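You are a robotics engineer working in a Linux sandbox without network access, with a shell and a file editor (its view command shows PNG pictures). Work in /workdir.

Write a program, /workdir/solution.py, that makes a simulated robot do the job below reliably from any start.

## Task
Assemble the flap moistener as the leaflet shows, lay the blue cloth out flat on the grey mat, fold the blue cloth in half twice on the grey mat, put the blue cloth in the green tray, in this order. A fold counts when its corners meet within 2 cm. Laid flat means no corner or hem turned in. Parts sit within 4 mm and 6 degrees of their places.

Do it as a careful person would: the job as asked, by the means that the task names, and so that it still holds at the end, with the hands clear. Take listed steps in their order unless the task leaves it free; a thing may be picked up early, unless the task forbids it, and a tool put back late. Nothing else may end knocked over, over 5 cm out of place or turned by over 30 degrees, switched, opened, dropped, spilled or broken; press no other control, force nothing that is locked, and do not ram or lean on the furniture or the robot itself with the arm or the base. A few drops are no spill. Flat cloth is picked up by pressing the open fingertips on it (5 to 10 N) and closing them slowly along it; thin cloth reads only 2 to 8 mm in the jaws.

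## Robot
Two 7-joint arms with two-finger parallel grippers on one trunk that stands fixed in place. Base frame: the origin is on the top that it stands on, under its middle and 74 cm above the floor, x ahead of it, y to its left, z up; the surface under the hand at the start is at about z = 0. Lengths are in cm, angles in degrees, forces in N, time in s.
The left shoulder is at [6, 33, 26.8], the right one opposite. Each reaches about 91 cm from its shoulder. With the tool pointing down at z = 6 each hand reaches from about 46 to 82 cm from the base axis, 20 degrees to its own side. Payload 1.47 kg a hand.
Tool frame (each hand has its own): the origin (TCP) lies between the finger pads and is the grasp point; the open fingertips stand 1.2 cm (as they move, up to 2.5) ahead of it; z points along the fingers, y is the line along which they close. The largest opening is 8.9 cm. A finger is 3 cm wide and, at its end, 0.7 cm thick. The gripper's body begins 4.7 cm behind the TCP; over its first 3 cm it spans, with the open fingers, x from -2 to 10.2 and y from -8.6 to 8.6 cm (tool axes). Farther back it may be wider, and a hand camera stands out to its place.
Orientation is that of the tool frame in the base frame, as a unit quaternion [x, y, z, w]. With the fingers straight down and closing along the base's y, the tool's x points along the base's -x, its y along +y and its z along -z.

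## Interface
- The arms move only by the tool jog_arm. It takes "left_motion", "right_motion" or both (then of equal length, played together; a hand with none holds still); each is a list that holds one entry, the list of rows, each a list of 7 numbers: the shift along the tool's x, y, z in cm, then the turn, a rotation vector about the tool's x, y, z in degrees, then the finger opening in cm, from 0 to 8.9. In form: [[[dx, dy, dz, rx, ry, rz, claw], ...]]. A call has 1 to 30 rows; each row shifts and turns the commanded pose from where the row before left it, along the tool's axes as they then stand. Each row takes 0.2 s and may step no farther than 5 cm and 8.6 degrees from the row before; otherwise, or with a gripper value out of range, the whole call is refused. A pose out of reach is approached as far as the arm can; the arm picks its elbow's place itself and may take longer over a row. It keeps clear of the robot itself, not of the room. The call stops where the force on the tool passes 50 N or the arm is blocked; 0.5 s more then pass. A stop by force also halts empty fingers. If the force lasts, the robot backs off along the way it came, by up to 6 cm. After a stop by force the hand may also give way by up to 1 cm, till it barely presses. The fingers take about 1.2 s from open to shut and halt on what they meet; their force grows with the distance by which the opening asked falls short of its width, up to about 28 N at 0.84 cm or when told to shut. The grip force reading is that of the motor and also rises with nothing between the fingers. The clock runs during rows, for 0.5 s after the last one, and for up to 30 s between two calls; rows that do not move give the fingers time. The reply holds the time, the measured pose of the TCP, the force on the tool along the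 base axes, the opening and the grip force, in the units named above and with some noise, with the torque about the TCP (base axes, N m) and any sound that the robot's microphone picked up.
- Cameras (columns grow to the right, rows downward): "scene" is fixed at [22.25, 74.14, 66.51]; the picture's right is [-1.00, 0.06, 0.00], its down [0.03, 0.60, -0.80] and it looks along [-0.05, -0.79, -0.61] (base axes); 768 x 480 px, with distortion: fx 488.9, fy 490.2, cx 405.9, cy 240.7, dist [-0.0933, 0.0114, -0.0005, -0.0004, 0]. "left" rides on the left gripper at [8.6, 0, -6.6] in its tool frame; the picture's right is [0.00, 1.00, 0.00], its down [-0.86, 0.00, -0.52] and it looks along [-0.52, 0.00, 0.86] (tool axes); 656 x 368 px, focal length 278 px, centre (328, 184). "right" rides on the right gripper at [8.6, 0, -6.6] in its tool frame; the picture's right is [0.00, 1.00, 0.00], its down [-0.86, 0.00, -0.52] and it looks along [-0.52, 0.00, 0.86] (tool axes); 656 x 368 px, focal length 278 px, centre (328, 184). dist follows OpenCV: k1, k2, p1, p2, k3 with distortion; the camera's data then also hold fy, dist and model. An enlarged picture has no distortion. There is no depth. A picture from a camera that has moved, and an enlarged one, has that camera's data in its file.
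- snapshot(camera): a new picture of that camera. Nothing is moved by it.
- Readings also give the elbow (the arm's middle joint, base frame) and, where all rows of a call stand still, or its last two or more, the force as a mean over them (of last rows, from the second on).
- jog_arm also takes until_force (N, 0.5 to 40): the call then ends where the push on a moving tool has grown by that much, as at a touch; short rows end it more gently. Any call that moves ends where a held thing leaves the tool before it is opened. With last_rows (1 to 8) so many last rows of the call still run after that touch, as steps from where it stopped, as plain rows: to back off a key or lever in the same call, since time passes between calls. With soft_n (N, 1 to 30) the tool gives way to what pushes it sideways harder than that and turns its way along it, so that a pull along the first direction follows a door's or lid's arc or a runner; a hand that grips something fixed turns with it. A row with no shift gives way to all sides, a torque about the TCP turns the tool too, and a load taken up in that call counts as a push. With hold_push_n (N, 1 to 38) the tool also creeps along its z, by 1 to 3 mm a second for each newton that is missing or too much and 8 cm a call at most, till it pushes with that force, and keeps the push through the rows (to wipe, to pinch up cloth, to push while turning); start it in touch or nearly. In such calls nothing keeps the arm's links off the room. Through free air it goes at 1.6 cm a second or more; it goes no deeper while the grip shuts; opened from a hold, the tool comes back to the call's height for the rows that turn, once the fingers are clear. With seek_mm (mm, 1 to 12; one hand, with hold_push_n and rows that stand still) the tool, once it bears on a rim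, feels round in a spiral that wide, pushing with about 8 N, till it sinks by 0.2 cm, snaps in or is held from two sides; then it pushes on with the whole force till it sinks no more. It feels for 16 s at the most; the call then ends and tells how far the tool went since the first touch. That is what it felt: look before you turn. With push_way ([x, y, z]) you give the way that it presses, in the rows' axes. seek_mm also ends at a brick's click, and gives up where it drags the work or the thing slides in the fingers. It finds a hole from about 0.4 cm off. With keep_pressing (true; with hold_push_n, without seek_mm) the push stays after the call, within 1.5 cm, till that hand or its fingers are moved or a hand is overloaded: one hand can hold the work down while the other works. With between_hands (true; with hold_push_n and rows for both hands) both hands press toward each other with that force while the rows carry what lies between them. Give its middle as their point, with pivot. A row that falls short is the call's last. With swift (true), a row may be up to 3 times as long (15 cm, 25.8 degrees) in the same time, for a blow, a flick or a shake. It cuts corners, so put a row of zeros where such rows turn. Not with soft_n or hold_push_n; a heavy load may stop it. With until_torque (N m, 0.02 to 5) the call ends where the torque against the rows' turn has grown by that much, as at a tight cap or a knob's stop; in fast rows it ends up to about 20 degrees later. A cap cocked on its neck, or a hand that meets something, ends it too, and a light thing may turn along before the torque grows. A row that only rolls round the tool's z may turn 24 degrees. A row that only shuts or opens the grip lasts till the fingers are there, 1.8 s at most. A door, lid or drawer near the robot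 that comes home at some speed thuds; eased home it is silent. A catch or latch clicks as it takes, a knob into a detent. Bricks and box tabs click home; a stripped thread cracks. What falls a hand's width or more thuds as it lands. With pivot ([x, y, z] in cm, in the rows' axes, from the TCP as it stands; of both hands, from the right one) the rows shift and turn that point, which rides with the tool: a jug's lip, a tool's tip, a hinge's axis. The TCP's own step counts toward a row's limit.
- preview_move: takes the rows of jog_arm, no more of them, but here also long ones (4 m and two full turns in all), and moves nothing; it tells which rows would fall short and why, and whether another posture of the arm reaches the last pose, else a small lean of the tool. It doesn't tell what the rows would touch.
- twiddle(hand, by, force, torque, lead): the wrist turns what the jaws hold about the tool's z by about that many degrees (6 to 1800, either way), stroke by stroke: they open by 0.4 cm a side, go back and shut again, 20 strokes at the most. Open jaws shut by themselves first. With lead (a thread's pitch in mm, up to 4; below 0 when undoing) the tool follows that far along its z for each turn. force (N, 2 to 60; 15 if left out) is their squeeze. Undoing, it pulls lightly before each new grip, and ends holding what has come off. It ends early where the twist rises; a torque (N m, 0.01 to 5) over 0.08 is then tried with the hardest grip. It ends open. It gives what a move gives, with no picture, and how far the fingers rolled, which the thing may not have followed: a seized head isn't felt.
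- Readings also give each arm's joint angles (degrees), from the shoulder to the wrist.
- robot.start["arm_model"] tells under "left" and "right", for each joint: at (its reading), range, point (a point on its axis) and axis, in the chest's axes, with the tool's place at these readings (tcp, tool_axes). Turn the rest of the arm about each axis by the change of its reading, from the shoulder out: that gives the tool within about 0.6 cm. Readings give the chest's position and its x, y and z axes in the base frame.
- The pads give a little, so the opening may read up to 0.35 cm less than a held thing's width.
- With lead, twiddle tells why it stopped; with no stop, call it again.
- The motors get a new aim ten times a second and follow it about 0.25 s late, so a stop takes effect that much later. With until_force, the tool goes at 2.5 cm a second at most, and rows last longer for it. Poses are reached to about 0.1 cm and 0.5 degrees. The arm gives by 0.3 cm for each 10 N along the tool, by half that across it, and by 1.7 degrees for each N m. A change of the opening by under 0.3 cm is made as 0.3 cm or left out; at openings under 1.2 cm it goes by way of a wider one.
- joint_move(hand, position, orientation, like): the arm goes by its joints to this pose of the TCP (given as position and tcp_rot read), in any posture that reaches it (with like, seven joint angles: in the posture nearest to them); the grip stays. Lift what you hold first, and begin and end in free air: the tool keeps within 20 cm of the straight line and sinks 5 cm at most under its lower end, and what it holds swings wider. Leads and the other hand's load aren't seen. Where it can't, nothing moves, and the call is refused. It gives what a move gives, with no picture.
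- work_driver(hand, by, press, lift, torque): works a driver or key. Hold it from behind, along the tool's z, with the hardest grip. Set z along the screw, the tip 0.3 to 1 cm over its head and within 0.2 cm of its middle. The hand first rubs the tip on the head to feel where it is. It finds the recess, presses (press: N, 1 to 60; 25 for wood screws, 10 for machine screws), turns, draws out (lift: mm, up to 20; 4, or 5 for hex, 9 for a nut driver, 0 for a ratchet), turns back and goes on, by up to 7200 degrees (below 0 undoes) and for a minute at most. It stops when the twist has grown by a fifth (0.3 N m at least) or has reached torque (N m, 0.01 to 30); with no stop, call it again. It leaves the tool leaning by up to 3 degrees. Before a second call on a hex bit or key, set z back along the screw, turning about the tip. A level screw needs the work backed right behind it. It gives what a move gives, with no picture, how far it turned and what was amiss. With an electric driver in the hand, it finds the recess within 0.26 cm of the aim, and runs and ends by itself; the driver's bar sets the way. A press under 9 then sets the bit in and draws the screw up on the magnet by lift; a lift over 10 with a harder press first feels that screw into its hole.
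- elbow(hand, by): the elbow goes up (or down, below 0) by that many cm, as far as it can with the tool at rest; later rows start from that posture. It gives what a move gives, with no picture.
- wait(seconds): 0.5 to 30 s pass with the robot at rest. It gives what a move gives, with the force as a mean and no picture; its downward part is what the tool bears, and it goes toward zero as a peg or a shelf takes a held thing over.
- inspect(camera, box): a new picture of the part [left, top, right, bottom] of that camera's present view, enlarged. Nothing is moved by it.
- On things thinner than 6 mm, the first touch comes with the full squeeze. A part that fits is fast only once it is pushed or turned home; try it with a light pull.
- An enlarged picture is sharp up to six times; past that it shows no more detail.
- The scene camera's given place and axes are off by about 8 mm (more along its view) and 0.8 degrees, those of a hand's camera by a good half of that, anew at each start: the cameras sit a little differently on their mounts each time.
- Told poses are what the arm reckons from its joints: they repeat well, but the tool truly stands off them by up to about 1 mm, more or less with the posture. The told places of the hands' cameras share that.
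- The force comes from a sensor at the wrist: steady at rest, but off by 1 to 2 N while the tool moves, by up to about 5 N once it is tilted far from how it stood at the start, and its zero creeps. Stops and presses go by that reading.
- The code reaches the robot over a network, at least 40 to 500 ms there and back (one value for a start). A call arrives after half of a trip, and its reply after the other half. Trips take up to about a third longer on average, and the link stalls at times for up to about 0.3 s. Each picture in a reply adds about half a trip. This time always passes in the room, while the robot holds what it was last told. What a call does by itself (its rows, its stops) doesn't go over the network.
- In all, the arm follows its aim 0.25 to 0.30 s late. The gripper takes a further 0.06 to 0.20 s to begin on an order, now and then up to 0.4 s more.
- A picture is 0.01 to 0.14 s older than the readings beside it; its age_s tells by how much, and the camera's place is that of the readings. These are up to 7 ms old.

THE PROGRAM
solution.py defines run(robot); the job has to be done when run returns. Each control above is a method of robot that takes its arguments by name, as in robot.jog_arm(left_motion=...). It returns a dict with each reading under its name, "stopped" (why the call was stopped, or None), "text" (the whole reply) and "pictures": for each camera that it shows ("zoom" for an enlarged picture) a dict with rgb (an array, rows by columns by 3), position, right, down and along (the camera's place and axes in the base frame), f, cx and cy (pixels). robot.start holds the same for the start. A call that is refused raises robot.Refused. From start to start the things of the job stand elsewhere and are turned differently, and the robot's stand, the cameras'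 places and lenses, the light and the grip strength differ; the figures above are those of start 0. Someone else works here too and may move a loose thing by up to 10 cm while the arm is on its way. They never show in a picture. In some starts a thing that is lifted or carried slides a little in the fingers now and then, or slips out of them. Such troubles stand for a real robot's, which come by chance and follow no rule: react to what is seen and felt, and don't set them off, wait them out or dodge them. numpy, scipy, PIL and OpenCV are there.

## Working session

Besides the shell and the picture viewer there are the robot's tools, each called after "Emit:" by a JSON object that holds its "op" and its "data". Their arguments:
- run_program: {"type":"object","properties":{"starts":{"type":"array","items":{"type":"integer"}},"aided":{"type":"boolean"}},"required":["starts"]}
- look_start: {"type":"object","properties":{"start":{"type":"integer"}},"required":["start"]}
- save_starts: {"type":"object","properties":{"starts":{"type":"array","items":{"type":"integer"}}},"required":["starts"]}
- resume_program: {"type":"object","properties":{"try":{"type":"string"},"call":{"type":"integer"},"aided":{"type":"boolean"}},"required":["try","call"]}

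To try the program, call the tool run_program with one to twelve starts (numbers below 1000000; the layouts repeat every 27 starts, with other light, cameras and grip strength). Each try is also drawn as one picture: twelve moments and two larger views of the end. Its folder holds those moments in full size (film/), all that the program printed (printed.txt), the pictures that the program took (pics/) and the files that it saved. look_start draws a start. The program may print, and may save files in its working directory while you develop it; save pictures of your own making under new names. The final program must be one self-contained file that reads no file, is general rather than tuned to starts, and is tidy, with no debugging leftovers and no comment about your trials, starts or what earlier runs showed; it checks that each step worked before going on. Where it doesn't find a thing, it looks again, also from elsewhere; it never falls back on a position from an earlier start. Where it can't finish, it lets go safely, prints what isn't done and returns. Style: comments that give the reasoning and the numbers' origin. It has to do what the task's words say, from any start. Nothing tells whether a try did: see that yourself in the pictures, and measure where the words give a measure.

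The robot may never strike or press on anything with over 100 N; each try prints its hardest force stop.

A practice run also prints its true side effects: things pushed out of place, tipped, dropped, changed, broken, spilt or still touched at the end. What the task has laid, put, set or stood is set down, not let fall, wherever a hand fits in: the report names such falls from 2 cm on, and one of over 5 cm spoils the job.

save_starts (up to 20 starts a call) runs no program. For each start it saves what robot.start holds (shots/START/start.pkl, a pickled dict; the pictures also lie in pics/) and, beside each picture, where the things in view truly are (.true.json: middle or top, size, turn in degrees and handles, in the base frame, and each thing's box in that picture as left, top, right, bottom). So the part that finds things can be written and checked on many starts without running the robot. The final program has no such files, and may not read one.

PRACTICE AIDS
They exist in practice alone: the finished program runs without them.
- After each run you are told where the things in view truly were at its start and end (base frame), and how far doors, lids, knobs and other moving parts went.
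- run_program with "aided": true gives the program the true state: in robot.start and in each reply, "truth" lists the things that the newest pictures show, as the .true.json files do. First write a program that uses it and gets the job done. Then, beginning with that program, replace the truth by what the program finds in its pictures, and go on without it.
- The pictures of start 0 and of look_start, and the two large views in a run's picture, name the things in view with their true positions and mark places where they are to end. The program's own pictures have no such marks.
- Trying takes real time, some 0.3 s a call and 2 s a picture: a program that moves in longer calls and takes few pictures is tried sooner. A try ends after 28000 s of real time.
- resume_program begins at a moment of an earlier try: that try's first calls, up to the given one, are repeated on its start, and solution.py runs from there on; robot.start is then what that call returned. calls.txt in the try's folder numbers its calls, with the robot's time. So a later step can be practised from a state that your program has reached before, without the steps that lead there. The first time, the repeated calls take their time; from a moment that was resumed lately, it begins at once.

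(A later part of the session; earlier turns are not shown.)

Emit:
{"op": "run_program", "data": {"starts": [1,2,5,6,8,10,12,14,19,20,24,25], "aided": true}}

```text
start 1: the program ran to its end; ended at 852 s after 409 calls; force stops 0; side effects: none; picture: runs/103_start1/film.png
truly, at the start (base frame, cm): moistener foot middle [19.8, -6.2, 0.8], turned -89.0 degrees; blue well middle [42.1, -23.9, 2.6], turned -5.0 degrees; felt wick middle [42.5, -6.4, 0.9], turned 162.0 degrees; white roller middle [27.7, -20.9, 2.2], turned -4.0 degrees; steel collar middle [14.1, -21.6, 0.6], turned -102.0 degrees; blue cloth middle [25.2, 21.4, 2.3], its own corners [[20.6, 22.4, 0.1], [25.5, 10.9, 0.2], [22.1, 20.7, 4.4], [19.8, 28.8, 0.1]], 22% lying open; grey mat top [28.3, 19.0, 0.0], turned -90.0 degrees; green tray top [26.7, -42.4, 0.4], turned -93.0 degrees; roller chock middle [27.9, -20.9, 0.6], turned -94.0 degrees; moistener leaflet middle [62.1, -18.4, 13.3], turned -82.0 degrees; green tray middle [26.7, -42.4, 1.1], turned -93.0 degrees
truly, at the end (base frame, cm): moistener foot middle [19.8, -6.2, 0.8], turned -89.0 degrees; blue well middle [19.8, -6.2, 3.6], turned -89.0 degrees; white roller middle [19.7, -6.3, 5.2], turned 1.0 degrees; steel collar middle [19.8, -6.2, 6.0], turned 91.0 degrees; blue cloth middle [26.7, -41.8, 0.8], its own corners [[33.0, -34.5, 1.6], [33.5, -34.7, 0.5], [33.5, -35.1, 0.5], [33.0, -35.8, 2.1]], 25% lying open; grey mat top [28.3, 19.0, 0.0], turned -90.0 degrees; green tray top [26.7, -42.4, 0.4], turned -93.0 degrees; yellow t-shirt middle [28.8, 54.4, 5.2], its own corners (two of the hem, then the upper outer ends) [[38.5, 57.5, 4.9], [38.2, 51.0, 5.5], [31.6, 48.8, 5.0], [31.0, 60.0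, 5.0]], the middle of its top edge [38.7, 54.5, 4.7], 28% lying open; folded yellow t-shirt middle [30.6, 53.8, 3.0], turned -89.0 degrees; folded yellow t-shirt middle [30.1, 54.2, 1.0], turned -91.0 degrees; green tray middle [26.7, -42.4, 1.1], turned -93.0 degrees; roller chock middle [26.7, -22.4, 0.6], turned -99.0 degrees
well: stopped in row 13 (left hand): the held thing left the tool
well: stopped in row 6 (left hand): the held thing left the tool
Done.

start 2: the program ran to its end; ended at 1583 s after 640 calls; force stops 0; side effects: blotting cloth is still touched; picture: runs/103_start2/film.png
truly, at the start (base frame, cm): moistener foot middle [27.2, -5.6, 0.8], turned -102.0 degrees; blue well middle [13.4, -9.4, 2.6], turned -169.0 degrees; felt wick middle [44.9, -14.4, 0.9], turned 135.0 degrees; white roller middle [22.8, -19.8, 2.2], turned 7.0 degrees; steel collar middle [42.2, -2.9, 0.6], turned 50.0 degrees; blue cloth middle [22.9, 27.0, 2.3], its own corners [[18.5, 28.2, 0.1], [20.4, 15.8, 0.2], [19.0, 28.8, 5.5], [19.7, 36.5, 0.1]], 26% lying open; grey mat top [28.3, 24.0, 0.0], turned -90.0 degrees; green tray top [24.9, -39.0, 0.4], turned -96.0 degrees; moistener leaflet middle [62.9, -13.5, 13.3], turned -86.0 degrees; roller chock middle [23.0, -19.8, 0.6], turned -84.0 degrees; green tray middle [24.9, -39.0, 1.1], turned -96.0 degrees
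truly, at the end (base frame, cm): moistener foot middle [30.1, -6.2, 0.8], turned -102.0 degrees; blue well middle [30.1, -6.2, 3.6], turned -101.0 degrees; white roller middle [30.2, -6.2, 5.2], turned 168.0 degrees; steel collar middle [30.1, -6.2, 6.0], turned 78.0 degrees; blue cloth middle [26.9, 26.5, 1.8], its own corners [[36.2, 34.7, 5.6], [19.1, 22.7, 2.0], [22.3, 16.8, 0.1], [31.9, 19.6, 0.1]], 29% lying open; grey mat top [28.3, 24.0, 0.0], turned -90.0 degrees; green tray top [24.9, -39.0, 0.4], turned -96.0 degrees; folded yellow t-shirt middle [30.6, 58.8, 3.0], turned -89.0 degrees; yellow t-shirt middle [28.8, 59.4, 5.2], its own corners (two of the hem, then the upper outer ends) [[38.5, 62.5, 4.9], [38.2, 56.0, 5.5], [31.6, 53.8, 5.0], [31.0, 65.0, 5.0]], the middle of its top edge [38.7, 59.5, 4.7], 28% lying open; folded yellow t-shirt middle [30.1, 59.2, 1.0], turned -91.0 degrees
collar: stopped in row 5 (left hand): the held thing left the tool
collar: the fingers met something beside the collar
cloth: the left arm cannot reach its aim
cloth: the cloth has been moved
EXC RuntimeError('cap')

start 5: the program ran to its end; ended at 737 s after 338 calls; force stops 0; side effects: none; picture: runs/103_start5/film.png
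truly, at the start (base frame, cm): moistener foot middle [26.2, -7.3, 0.8], turned -179.0 degrees; blue well middle [2.9, -14.0, 2.6], turned 49.0 degrees; felt wick middle [38.6, -19.2, 0.9], turned -36.0 degrees; white roller middle [18.2, -21.0, 2.2], turned 0.0 degrees; steel collar middle [40.1, -7.5, 0.6], turned -83.0 degrees; blue cloth middle [28.6, 22.8, 2.3], its own corners [[25.7, 25.3, 0.1], [28.1, 12.7, 0.9], [26.0, 23.3, 5.3], [24.8, 31.8, 0.1]], 22% lying open; grey mat top [28.3, 19.0, 0.0], turned -90.0 degrees; green tray top [28.0, -43.8, 0.4], turned -89.0 degrees; moistener leaflet middle [58.1, -16.3, 13.3], turned -89.0 degrees; roller chock middle [18.3, -21.0, 0.6], turned -91.0 degrees; green tray middle [28.0, -43.8, 1.1], turned -89.0 degrees
truly, at the end (base frame, cm): moistener foot middle [17.4, -7.6, 0.8], turned -179.0 degrees; blue well middle [17.5, -7.6, 3.6], turned -179.0 degrees; white roller middle [17.5, -7.6, 5.2], turned 91.0 degrees; steel collar middle [17.6, -7.6, 6.0], turned 1.0 degrees; blue cloth middle [27.9, -43.3, 0.9], its own corners [[34.8, -35.7, 0.7], [35.0, -37.1, 0.6], [34.0, -36.5, 0.5], [34.9, -37.5, 1.7]], 26% lying open; grey mat top [28.3, 19.0, 0.0], turned -90.0 degrees; green tray top [28.0, -43.8, 0.4], turned -89.0 degrees; yellow t-shirt middle [28.8, 54.4, 5.2], its own corners (two of the hem, then the upper outer ends) [[38.5, 57.5, 4.9], [38.2, 51.0, 5.5], [31.6, 48.8, 5.0], [31.0, 60.0, 5.0]], the middle of its top edge [38.7, 54.5, 4.7], 28% lying open; folded yellow t-shirt middle [30.6, 53.8, 3.0], turned -89.0 degrees; folded yellow t-shirt middle [30.1, 54.2, 1.0], turned -91.0 degrees; green tray middle [28.0, -43.8, 1.1], turned -89.0 degrees; roller chock middle [18.3, -21.0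, 0.6], turned -91.0 degrees
Done.

start 6: the program ran to its end; ended at 1446 s after 640 calls; force stops 2, the hardest at 72 N; side effects: none; picture: runs/103_start6/film.png
truly, at the start (base frame, cm): moistener foot middle [46.1, 12.2, 0.8], turned 31.0 degrees; blue well middle [48.9, 32.4, 2.6], turned 53.0 degrees; felt wick middle [60.2, 22.5, 0.9], turned -66.0 degrees; white roller middle [39.4, 44.5, 2.2], turned 143.0 degrees; steel collar middle [36.3, 24.8, 0.6], turned -70.0 degrees; blue cloth middle [20.0, 0.9, 2.6], its own corners [[21.3, -3.1, 1.6], [29.0, 7.0, 0.2], [24.6, -2.3, 3.0], [14.4, -7.9, 0.1]], 21% lying open; grey mat top [16.0, 6.6, 0.0], turned 45.0 degrees; green tray top [58.7, 52.0, 0.4], turned 39.0 degrees; moistener leaflet middle [26.9, 58.4, 13.3], turned 39.0 degrees; roller chock middle [39.3, 44.6, 0.6], turned 52.0 degrees; green tray middle [58.7, 52.0, 1.1], turned 39.0 degrees
truly, at the end (base frame, cm): moistener foot middle [54.6, 13.6, 0.8], turned 31.0 degrees; blue well middle [54.6, 13.6, 3.6], turned 31.0 degrees; white roller middle [54.7, 13.6, 5.2], turned 121.0 degrees; steel collar middle [54.7, 13.6, 6.0], turned 32.0 degrees; blue cloth middle [21.5, 9.9, 0.6], its own corners [[27.9, 15.7, 0.7], [28.7, 17.1, 1.0], [21.0, 6.4, 0.7], [27.8, 15.7, 0.5]], 28% lying open; grey mat top [16.0, 6.6, 0.0], turned 45.0 degrees; green tray top [58.7, 52.0, 0.4], turned 39.0 degrees; moistener leaflet middle [26.9, 58.4, 13.3], turned 39.0 degrees; roller chock middle [39.4, 44.6, 0.6], turned 52.0 degrees; green tray middle [58.7, 52.0, 1.1], turned 39.0 degrees
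roller: the roller is not seen in the fingers
cloth: the cloth is not to be seen
cloth: the cloth is not to be seen
cloth: the cloth slipped out of the fingers
EXC RuntimeError('cap')

start 8: the program ran to its end; ended at 1427 s after 640 calls; force stops 1, the hardest at 50 N; side effects: none; picture: runs/103_start8/film.png
truly, at the start (base frame, cm): moistener foot middle [26.1, -35.0, 0.8], turned 104.0 degrees; blue well middle [41.0, -55.2, 2.6], turned 144.0 degrees; felt wick middle [49.0, -23.8, 0.9], turned 147.0 degrees; white roller middle [42.1, -42.0, 2.2], turned 47.0 degrees; steel collar middle [43.0, -30.4, 0.6], turned 126.0 degrees; blue cloth middle [7.1, -14.3, 2.7], its own corners [[4.7, -15.5, 0.1], [16.2, -20.2, 0.4], [4.2, -16.8, 4.2], [-2.1, -11.6, 0.1]], 18% lying open; grey mat top [13.6, -9.0, 0.0], turned -45.0 degrees; green tray top [60.3, -50.9, 0.4], turned -39.0 degrees; moistener leaflet middle [63.4, -13.7, 13.3], turned -47.0 degrees; roller chock middle [42.2, -41.8, 0.6], turned -43.0 degrees; green tray middle [60.3, -50.9, 1.1], turned -39.0 degrees
truly, at the end (base frame, cm): moistener foot middle [28.3, -42.8, 0.8], turned 105.0 degrees; blue well middle [28.3, -42.7, 3.6], turned 105.0 degrees; white roller middle [28.3, -42.7, 5.2], turned 14.0 degrees; steel collar middle [28.3, -42.8, 6.0], turned 105.0 degrees; blue cloth middle [22.5, 7.0, 1.1], its own corners [[26.1, 19.7, 0.5], [24.6, 17.7, 1.5], [13.1, -3.9, 0.1], [18.2, -1.9, 0.1]], 37% lying open; grey mat top [13.6, -9.0, 0.0], turned -45.0 degrees; green tray top [60.3, -50.9, 0.4], turned -39.0 degrees; roller chock middle [42.2, -41.8, 0.6], turned -43.0 degrees; green tray middle [60.3, -50.9, 1.1], turned -39.0 degrees; moistener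 leaflet middle [63.4, -13.7, 13.3], turned -47.0 degrees
cloth: stopped in row 3 (left hand): the held thing left the tool
cloth: the left arm cannot reach its aim
cloth: stopped in row 3 (right hand): the held thing left the tool
EXC RuntimeError('cap')

start 10: the program ran to its end; ended at 583 s after 285 calls; force stops 0; side effects: none; picture: runs/103_start10/film.png
truly, at the start (base frame, cm): moistener foot middle [25.0, -9.8, 0.8], turned -98.0 degrees; felt wick middle [13.7, -7.3, 0.9], turned 178.0 degrees; white roller middle [35.8, -23.5, 2.2], turned -15.0 degrees; steel collar middle [37.3, -5.6, 0.6], turned 117.0 degrees; blue cloth middle [34.1, 21.0, 2.4], its own corners [[30.1, 22.6, 0.9], [30.6, 11.4, 0.2], [27.6, 20.2, 3.1], [32.0, 29.0, 0.1]], 20% lying open; grey mat top [28.3, 19.0, 0.0], turned -90.0 degrees; roller chock middle [35.9, -23.5, 0.6], turned -105.0 degrees; moistener leaflet middle [66.6, -17.5, 13.3], turned -91.0 degrees; green tray middle [27.9, -43.5, 1.1], turned -96.0 degrees; light switch rocker middle [77.4, -56.0, 45.3], turned to 7.0 degrees (shut -7.0, open 7.0)
truly, at the end (base frame, cm): moistener foot middle [22.3, -9.5, 0.8], turned -98.0 degrees; blue well middle [22.3, -9.5, 3.6], turned 82.0 degrees; white roller middle [22.4, -9.6, 5.2], turned -8.0 degrees; steel collar middle [22.3, -9.6, 6.0], turned 82.0 degrees; blue cloth middle [28.6, -43.0, 0.9], its own corners [[36.8, -37.0, 0.5], [36.1, -38.7, 0.5], [35.8, -38.2, 0.5], [36.1, -37.2, 1.6]], 26% lying open; grey mat top [28.3, 19.0, 0.0], turned -90.0 degrees; green tray top [27.9, -43.5, 0.4], turned -96.0 degrees; yellow t-shirt middle [28.8, 54.4, 5.2], its own corners (two of the hem, then the upper outer ends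) [[38.5, 57.5, 4.9], [38.2, 51.0, 5.5], [31.6, 48.9, 5.0], [30.9, 60.0, 5.0]], the middle of its top edge [38.7, 54.5, 4.7], 28% lying open; folded yellow t-shirt middle [30.6, 53.8, 3.0], turned -89.0 degrees; folded yellow t-shirt middle [30.1, 54.2, 1.0], turned -91.0 degrees; green tray middle [27.9, -43.5, 1.1], turned -96.0 degrees; roller chock middle [35.9, -23.6, 0.6], turned -105.0 degrees
truly, parts that move: light switch rocker turns from -7 (shut) to 7 (open) degrees: 7 at the start, 7 to 7 on the way, 7 at the end
Done.

start 12: the program ran to its end; ended at 1526 s after 640 calls; force stops 0; side effects: blotting cloth is still touched; picture: runs/103_start12/film.png
truly, at the start (base frame, cm): moistener foot middle [25.5, -39.3, 0.8], turned -74.0 degrees; blue well middle [32.0, -56.2, 2.6], turned 180.0 degrees; felt wick middle [40.9, -21.5, 0.9], turned 126.0 degrees; white roller middle [44.8, -40.0, 2.2], turned 72.0 degrees; steel collar middle [35.2, -31.0, 0.6], turned -28.0 degrees; blue cloth middle [12.4, -11.2, 2.4], its own corners [[8.2, -13.5, 0.7], [19.2, -19.7, 0.2], [9.8, -15.6, 5.6], [4.0, -6.4, 0.1]], 23% lying open; green tray top [56.7, -54.0, 0.4], turned -51.0 degrees; moistener leaflet middle [68.4, -10.8, 13.3], turned -47.0 degrees; roller chock middle [44.9, -39.8, 0.6], turned -19.0 degrees
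truly, at the end (base frame, cm): moistener foot middle [27.3, -44.9, 0.8], turned -74.0 degrees; blue well middle [27.4, -45.0, 3.6], turned -74.0 degrees; white roller middle [27.4, -45.0, 5.2], turned 16.0 degrees; steel collar middle [27.5, -45.1, 6.0], turned -74.0 degrees; blue cloth middle [25.3, -0.3, 0.8], its own corners [[28.4, -11.6, 0.1], [15.0, -2.2, 1.0], [24.2, 19.0, 2.5], [23.8, -0.8, 0.1]], 41% lying open; grey mat top [13.6, -9.0, 0.0], turned -45.0 degrees; green tray top [56.7, -54.0, 0.4], turned -51.0 degrees; folded yellow t-shirt middle [-9.3, 17.2, 3.0], turned -44.0 degrees; folded yellow t-shirt middle [-10.0, 17.2, 1.0], turned -46.0 degrees; yellow t-shirt middle [-11.0, 16.4, 5.2], its own corners (two of the hem, then the upper outer ends) [[-6.4, 25.5, 4.9], [-2.1, 20.6, 5.5], [-5.2, 14.4, 5.0], [-13.5, 21.9, 5.0]], the middle of its top edge [-4.1, 23.5, 4.7], 28% lying open; roller chock middle [44.9, -39.8, 0.6], turned -19.0 degrees; moistener leaflet middle [68.4, -10.8, 13.3], turned -47.0 degrees; green tray middle [56.7, -54.0, 1.1], turned -51.0 degrees
cloth: the left arm cannot reach its aim
cloth: stopped in row 3 (right hand): the held thing left the tool
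EXC RuntimeError('cap')

start 14: the program ran to its end; ended at 1422 s after 640 calls; force stops 0; side effects: blotting cloth is still touched; picture: runs/103_start14/film.png
truly, at the start (base frame, cm): moistener foot middle [21.6, -11.6, 0.8], turned 76.0 degrees; blue well middle [9.7, -15.9, 2.6], turned -48.0 degrees; felt wick middle [47.6, -2.2, 0.9], turned 162.0 degrees; white roller middle [35.9, -23.3, 2.2], turned 13.0 degrees; steel collar middle [34.4, -10.2, 0.6], turned -97.0 degrees; blue cloth middle [31.3, 22.1, 2.2], its own corners [[26.9, 23.0, 0.2], [28.1, 11.1, 0.2], [27.2, 22.6, 4.8], [26.1, 30.6, 0.1]], 26% lying open; grey mat top [28.3, 19.0, 0.0], turned -90.0 degrees; green tray top [27.9, -44.0, 0.4], turned -93.0 degrees; moistener leaflet middle [63.8, -21.9, 13.3], turned -92.0 degrees; roller chock middle [36.0, -23.2, 0.6], turned -78.0 degrees; green tray middle [27.9, -44.0, 1.1], turned -93.0 degrees; light switch rocker middle [77.3, -56.0, 45.3], turned to 7.0 degrees (shut -7.0, open 7.0)
truly, at the end (base frame, cm): moistener foot middle [16.9, -8.7, 0.8], turned 76.0 degrees; blue well middle [17.0, -8.7, 3.6], turned -104.0 degrees; steel collar middle [17.0, -8.6, 6.0], turned -104.0 degrees; blue cloth middle [33.6, 23.8, 0.6], its own corners [[40.3, 30.5, 0.5], [39.9, 31.5, 0.3], [39.5, 30.6, 0.9], [39.9, 30.0, 0.1]], 23% lying open; grey mat top [28.3, 19.0, 0.0], turned -90.0 degrees; green tray top [27.9, -44.0, 0.4], turned -93.0 degrees; yellow t-shirt middle [28.8, 54.4, 5.2], its own corners (two of the hem, then the upper outer ends) [[38.5, 57.5, 4.9], [38.2, 51.0, 5.5], [31.6, 48.8, 5.0], [31.0, 60.0, 5.0]], the middle of its top edge [38.7, 54.5, 4.7], 28% lying open; folded yellow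 t-shirt middle [30.6, 53.8, 3.0], turned -89.0 degrees; folded yellow t-shirt middle [30.1, 54.2, 1.0], turned -91.0 degrees; roller chock middle [36.3, -23.0, 0.6], turned -76.0 degrees
truly, parts that move: light switch rocker turns from -7 (shut) to 7 (open) degrees: 7 at the start, 7 to 7 on the way, 7 at the end
roller: stopped in row 1 (left hand): the held thing left the tool
collar: the fingers met something beside the collar
cloth: stopped in row 4 (left hand): the held thing left the tool
EXC RuntimeError('cap')

start 19: the program ran to its end; ended at 1440 s after 640 calls; force stops 0; side effects: blotting cloth is still touched; picture: runs/103_start19/film.png
truly, at the start (base frame, cm): moistener foot middle [26.6, -10.8, 0.8], turned -168.0 degrees; blue well middle [15.2, -22.6, 2.6], turned -116.0 degrees; felt wick middle [35.9, -24.7, 0.9], turned 96.0 degrees; white roller middle [28.5, -26.7, 2.2], turned 17.0 degrees; steel collar middle [41.6, -7.7, 0.6], turned -32.0 degrees; green tray top [26.9, -45.1, 0.4], turned -90.0 degrees; moistener leaflet middle [65.4, -18.2, 13.3], turned -86.0 degrees; roller chock middle [28.6, -26.6, 0.6], turned -73.0 degrees; green tray middle [26.9, -45.1, 1.1], turned -90.0 degrees
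truly, at the end (base frame, cm): moistener foot middle [15.5, -12.3, 0.8], turned -172.0 degrees; blue well middle [15.5, -12.3, 3.6], turned -173.0 degrees; white roller middle [15.4, -12.4, 5.2], turned 97.0 degrees; steel collar middle [15.4, -12.3, 6.0], turned 7.0 degrees; blue cloth middle [28.8, 17.3, 0.8], its own corners [[30.0, 33.0, 0.3], [24.2, 13.3, 0.1], [25.7, 0.1, 0.6], [37.6, 12.5, 0.9]], 46% lying open; grey mat top [28.3, 19.0, 0.0], turned -90.0 degrees; green tray top [26.9, -45.1, 0.4], turned -90.0 degrees; folded yellow t-shirt middle [30.6, 53.8, 3.0], turned -89.0 degrees; folded yellow t-shirt middle [30.1, 54.2, 1.0], turned -91.0 degrees; yellow t-shirt middle [28.8, 54.4, 5.2], its own corners (two of the hem, then the upper outer ends) [[38.5, 57.5, 4.9], [38.2, 51.0, 5.5], [31.6, 48.8, 5.0], [31.0, 60.0, 5.0]], the middle of its top edge [38.7, 54.5, 4.7], 28% lying open; roller chock middle [28.6, -26.6, 0.6], turned -73.0 degrees; moistener leaflet middle [65.4, -18.2, 13.3], turned -86.0 degrees
cloth: the left arm cannot reach its aim
EXC RuntimeError('cap')

start 20: the program ran to its end; ended at 1665 s after 640 calls; force stops 0; side effects: blotting cloth is still touched; picture: runs/103_start20/film.png
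truly, at the start (base frame, cm): moistener foot middle [16.2, -2.3, 0.8], turned 66.0 degrees; blue well middle [20.2, -18.7, 2.6], turned -66.0 degrees; felt wick middle [42.0, -7.3, 0.9], turned -39.0 degrees; white roller middle [42.8, -18.8, 2.2], turned 34.0 degrees; steel collar middle [32.2, -4.3, 0.6], turned -10.0 degrees; blue cloth middle [31.3, 26.6, 2.1], its own corners [[28.0, 27.6, 0.1], [31.1, 15.6, 0.2], [28.5, 27.5, 4.7], [28.5, 38.4, 0.2]], 27% lying open; grey mat top [28.3, 24.0, 0.0], turned -90.0 degrees; green tray top [31.8, -38.0, 0.4], turned -89.0 degrees; moistener leaflet middle [59.5, -15.5, 13.3], turned -93.0 degrees; roller chock middle [43.0, -18.7, 0.6], turned -56.0 degrees; green tray middle [31.8, -38.0, 1.1], turned -89.0 degrees
truly, at the end (base frame, cm): moistener foot middle [16.2, -2.3, 0.8], turned 66.0 degrees; blue well middle [16.2, -2.4, 3.6], turned -114.0 degrees; white roller middle [16.3, -2.4, 5.2], turned -25.0 degrees; steel collar middle [16.2, -2.5, 6.0], turned -115.0 degrees; blue cloth middle [30.1, 18.1, 0.4], its own corners [[33.2, 31.2, 0.1], [34.5, 30.0, 0.9], [36.9, 7.0, 0.1], [35.9, 4.6, 0.1]], 49% lying open; grey mat top [28.3, 24.0, 0.0], turned -90.0 degrees; green tray top [31.8, -38.0, 0.4], turned -89.0 degrees; roller chock middle [43.0, -18.7, 0.6], turned -56.0 degrees; folded yellow t-shirt middle [30.6, 58.8, 3.0], turned -89.0 degrees; folded yellow t-shirt middle [30.1, 59.2, 1.0], turned -91.0 degrees; yellow t-shirt middle [28.8, 59.4, 5.2], its own corners (two of the hem, then the upper outer ends) [[38.5, 62.5, 4.9], [38.2, 56.0, 5.5], [31.6, 53.8, 5.0], [31.0, 65.0, 5.0]], the middle of its top edge [38.7, 59.5, 4.7], 28% lying open; moistener leaflet middle [59.5, -15.5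, 13.3], turned -93.0 degrees
wick: the wick has slid too far in the fingers
EXC RuntimeError('cap')

start 24: the program ran to its end; ended at 2913 s after 640 calls; force stops 0; side effects: none; picture: runs/103_start24/film.png
truly, at the start (base frame, cm): moistener foot middle [26.4, -11.4, 0.8], turned -88.0 degrees; blue well middle [14.5, -15.5, 2.6], turned 78.0 degrees; felt wick middle [37.5, -27.2, 0.9], turned 6.0 degrees; white roller middle [22.2, -25.5, 2.2], turned 0.0 degrees; steel collar middle [36.9, -7.4, 0.6], turned -109.0 degrees; blue cloth middle [24.4, 21.0, 2.3], its own corners [[19.8, 21.8, 0.1], [25.2, 10.1, 0.2], [20.5, 19.6, 4.6], [17.8, 27.2, 0.1]], 22% lying open; grey mat top [28.3, 19.0, 0.0], turned -90.0 degrees; green tray top [27.8, -44.9, 0.4], turned -93.0 degrees; moistener leaflet middle [58.5, -22.0, 13.3], turned -97.0 degrees; roller chock middle [22.4, -25.5, 0.6], turned -91.0 degrees; green tray middle [27.8, -44.9, 1.1], turned -93.0 degrees
truly, at the end (base frame, cm): moistener foot middle [23.7, -11.7, 0.8], turned -89.0 degrees; blue well middle [23.8, -11.7, 3.6], turned 91.0 degrees; white roller middle [23.8, -11.8, 5.2], turned 1.0 degrees; steel collar middle [23.8, -11.8, 6.0], turned -89.0 degrees; blue cloth middle [34.5, 26.4, 0.5], its own corners [[40.8, 32.9, 1.0], [40.8, 33.4, 0.6], [41.1, 33.1, 0.6], [40.6, 33.6, 1.8]], 26% lying open; grey mat top [28.3, 19.0, 0.0], turned -90.0 degrees; green tray top [27.8, -44.9, 0.4], turned -93.0 degrees; green tray middle [27.8, -44.9, 1.1], turned -93.0 degrees; roller chock middle [22.4, -25.5, 0.6], turned -91.0 degrees; yellow t-shirt middle [28.8, 54.4, 5.2], its own corners (two of the hem, then the upper outer ends) [[38.5, 57.5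, 4.9], [38.2, 51.0, 5.5], [31.6, 48.8, 5.0], [31.0, 60.0, 5.0]], the middle of its top edge [38.7, 54.5, 4.7], 28% lying open; folded yellow t-shirt middle [30.6, 53.8, 3.0], turned -89.0 degrees; folded yellow t-shirt middle [30.1, 54.2, 1.0], turned -91.0 degrees
s next step
cloth: the hands have no room for the cloth's next step
cloth: the hands have no room for the cloth's next step
cloth: the hands have no room for the cloth's next step
cloth: the hands have no room for the cloth's next step
cloth: the hands have no room for the cloth's next step
cloth: the hands have no room for the cloth's next step
cloth: the hands have no room for the cloth's next step
cloth: the hands have no room for the cloth's next step
cloth: the hands have no room for the cloth's next step
cloth: the hands have no room for the cloth's next step
cloth: the hands have no room for the cloth's next step
cloth: the hands have no room for the cloth's next step
cloth: the hands have no room for the cloth's next step
cloth: the hands have no room for the cloth's next step
cloth: the hands have no room for the cloth's next step
cloth: the hands have no room for the cloth's next step
cloth: the hands have no room for the cloth's next step
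cloth: the hands have no room for the cloth's next step
cloth: the hands have no room for the cloth's next step
cloth: the hands have no room for the cloth's next step
cloth: the hands have no room for the cloth's next step
cloth: the hands have no room for the cloth's next step
cloth: the hands have no room for the cloth's next step
cloth: the hands have no room for the cloth's next step
cloth: the hands have no room for the cloth's next step
cloth: the hands have no room for the cloth's next step
cloth: the hands have no room for the cloth's next step
cloth: the hands have no room for the cloth's next step
cloth: the hands have no room for the cloth's next step
cloth: the hands have no room for the cloth's next step
cloth: the hands have no room for the cloth's next step
cloth: the hands have no room for the cloth's next step
cloth: the hands have no room for the cloth's next step
cloth: the hands have no room for the cloth's next step
cloth: the hands have no room for the cloth's next step
cloth: the hands have no room for the cloth's next step
cloth: the hands have no room for the cloth's next step
cloth: the hands have no room for the cloth's next step
cloth: the hands have no room for the cloth's next step
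cloth: the hands have no room for the cloth's next step
cloth: the hands have no room for the cloth's next step
cloth: the hands have no room for the cloth's next step
cloth: the hands have no room for the cloth's next step
cloth: the hands have no room for the cloth's next step
EXC RuntimeError('cap')

start 25: the program ran to its end; ended at 1567 s after 640 calls; force stops 0; side effects: blotting cloth is still touched; picture: runs/103_start25/film.png
truly, at the start (base frame, cm): moistener foot middle [23.8, -44.1, 0.8], turned 54.0 degrees; blue well middle [31.5, -54.8, 2.6], turned -67.0 degrees; felt wick middle [45.6, -31.4, 0.9], turned -71.0 degrees; white roller middle [37.6, -43.3, 2.2], turned 44.0 degrees; steel collar middle [38.4, -23.3, 0.6], turned 145.0 degrees; blue cloth middle [13.2, -4.5, 2.5], its own corners [[8.8, -6.1, 1.1], [19.1, -13.9, 0.2], [9.7, -8.0, 5.4], [5.7, 4.1, 0.1]], 23% lying open; grey mat top [13.6, -9.0, 0.0], turned -45.0 degrees; green tray top [58.4, -51.5, 0.4], turned -40.0 degrees; moistener leaflet middle [63.9, -9.8, 13.3], turned -47.0 degrees
truly, at the end (base frame, cm): moistener foot middle [23.8, -44.1, 0.8], turned 54.0 degrees; blue well middle [23.9, -44.1, 3.6], turned 54.0 degrees; white roller middle [24.0, -44.1, 5.2], turned -36.0 degrees; steel collar middle [23.9, -44.2, 6.0], turned -126.0 degrees; blue cloth middle [23.4, -11.1, 1.1], its own corners [[17.3, -16.8, 0.3], [18.3, 3.9, 0.1], [25.3, -14.7, 1.9], [26.6, -26.6, 0.1]], 55% lying open; grey mat top [13.6, -9.0, 0.0], turned -45.0 degrees; green tray top [58.4, -51.5, 0.4], turned -40.0 degrees; roller chock middle [37.7, -43.1, 0.6], turned -47.0 degrees; folded yellow t-shirt middle [-9.3, 17.2, 3.0], turned -44.0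 degrees; folded yellow t-shirt middle [-10.0, 17.2, 1.0], turned -46.0 degrees; yellow t-shirt middle [-11.0, 16.4, 5.2], its own corners (two of the hem, then the upper outer ends) [[-6.4, 25.5, 4.9], [-2.0, 20.6, 5.5], [-5.2, 14.4, 5.0], [-13.5, 21.9, 5.0]], the middle of its top edge [-4.1, 23.5, 4.7], 28% lying open; moistener leaflet middle [63.9, -9.8, 13.3], turned -47.0 degrees; green tray middle [58.4, -51.5, 1.1], turned -40.0 degrees
cloth: the left arm cannot reach its aim
cloth: the left arm cannot reach its aim
cloth: the left arm cannot reach its aim
EXC RuntimeError('cap')
```

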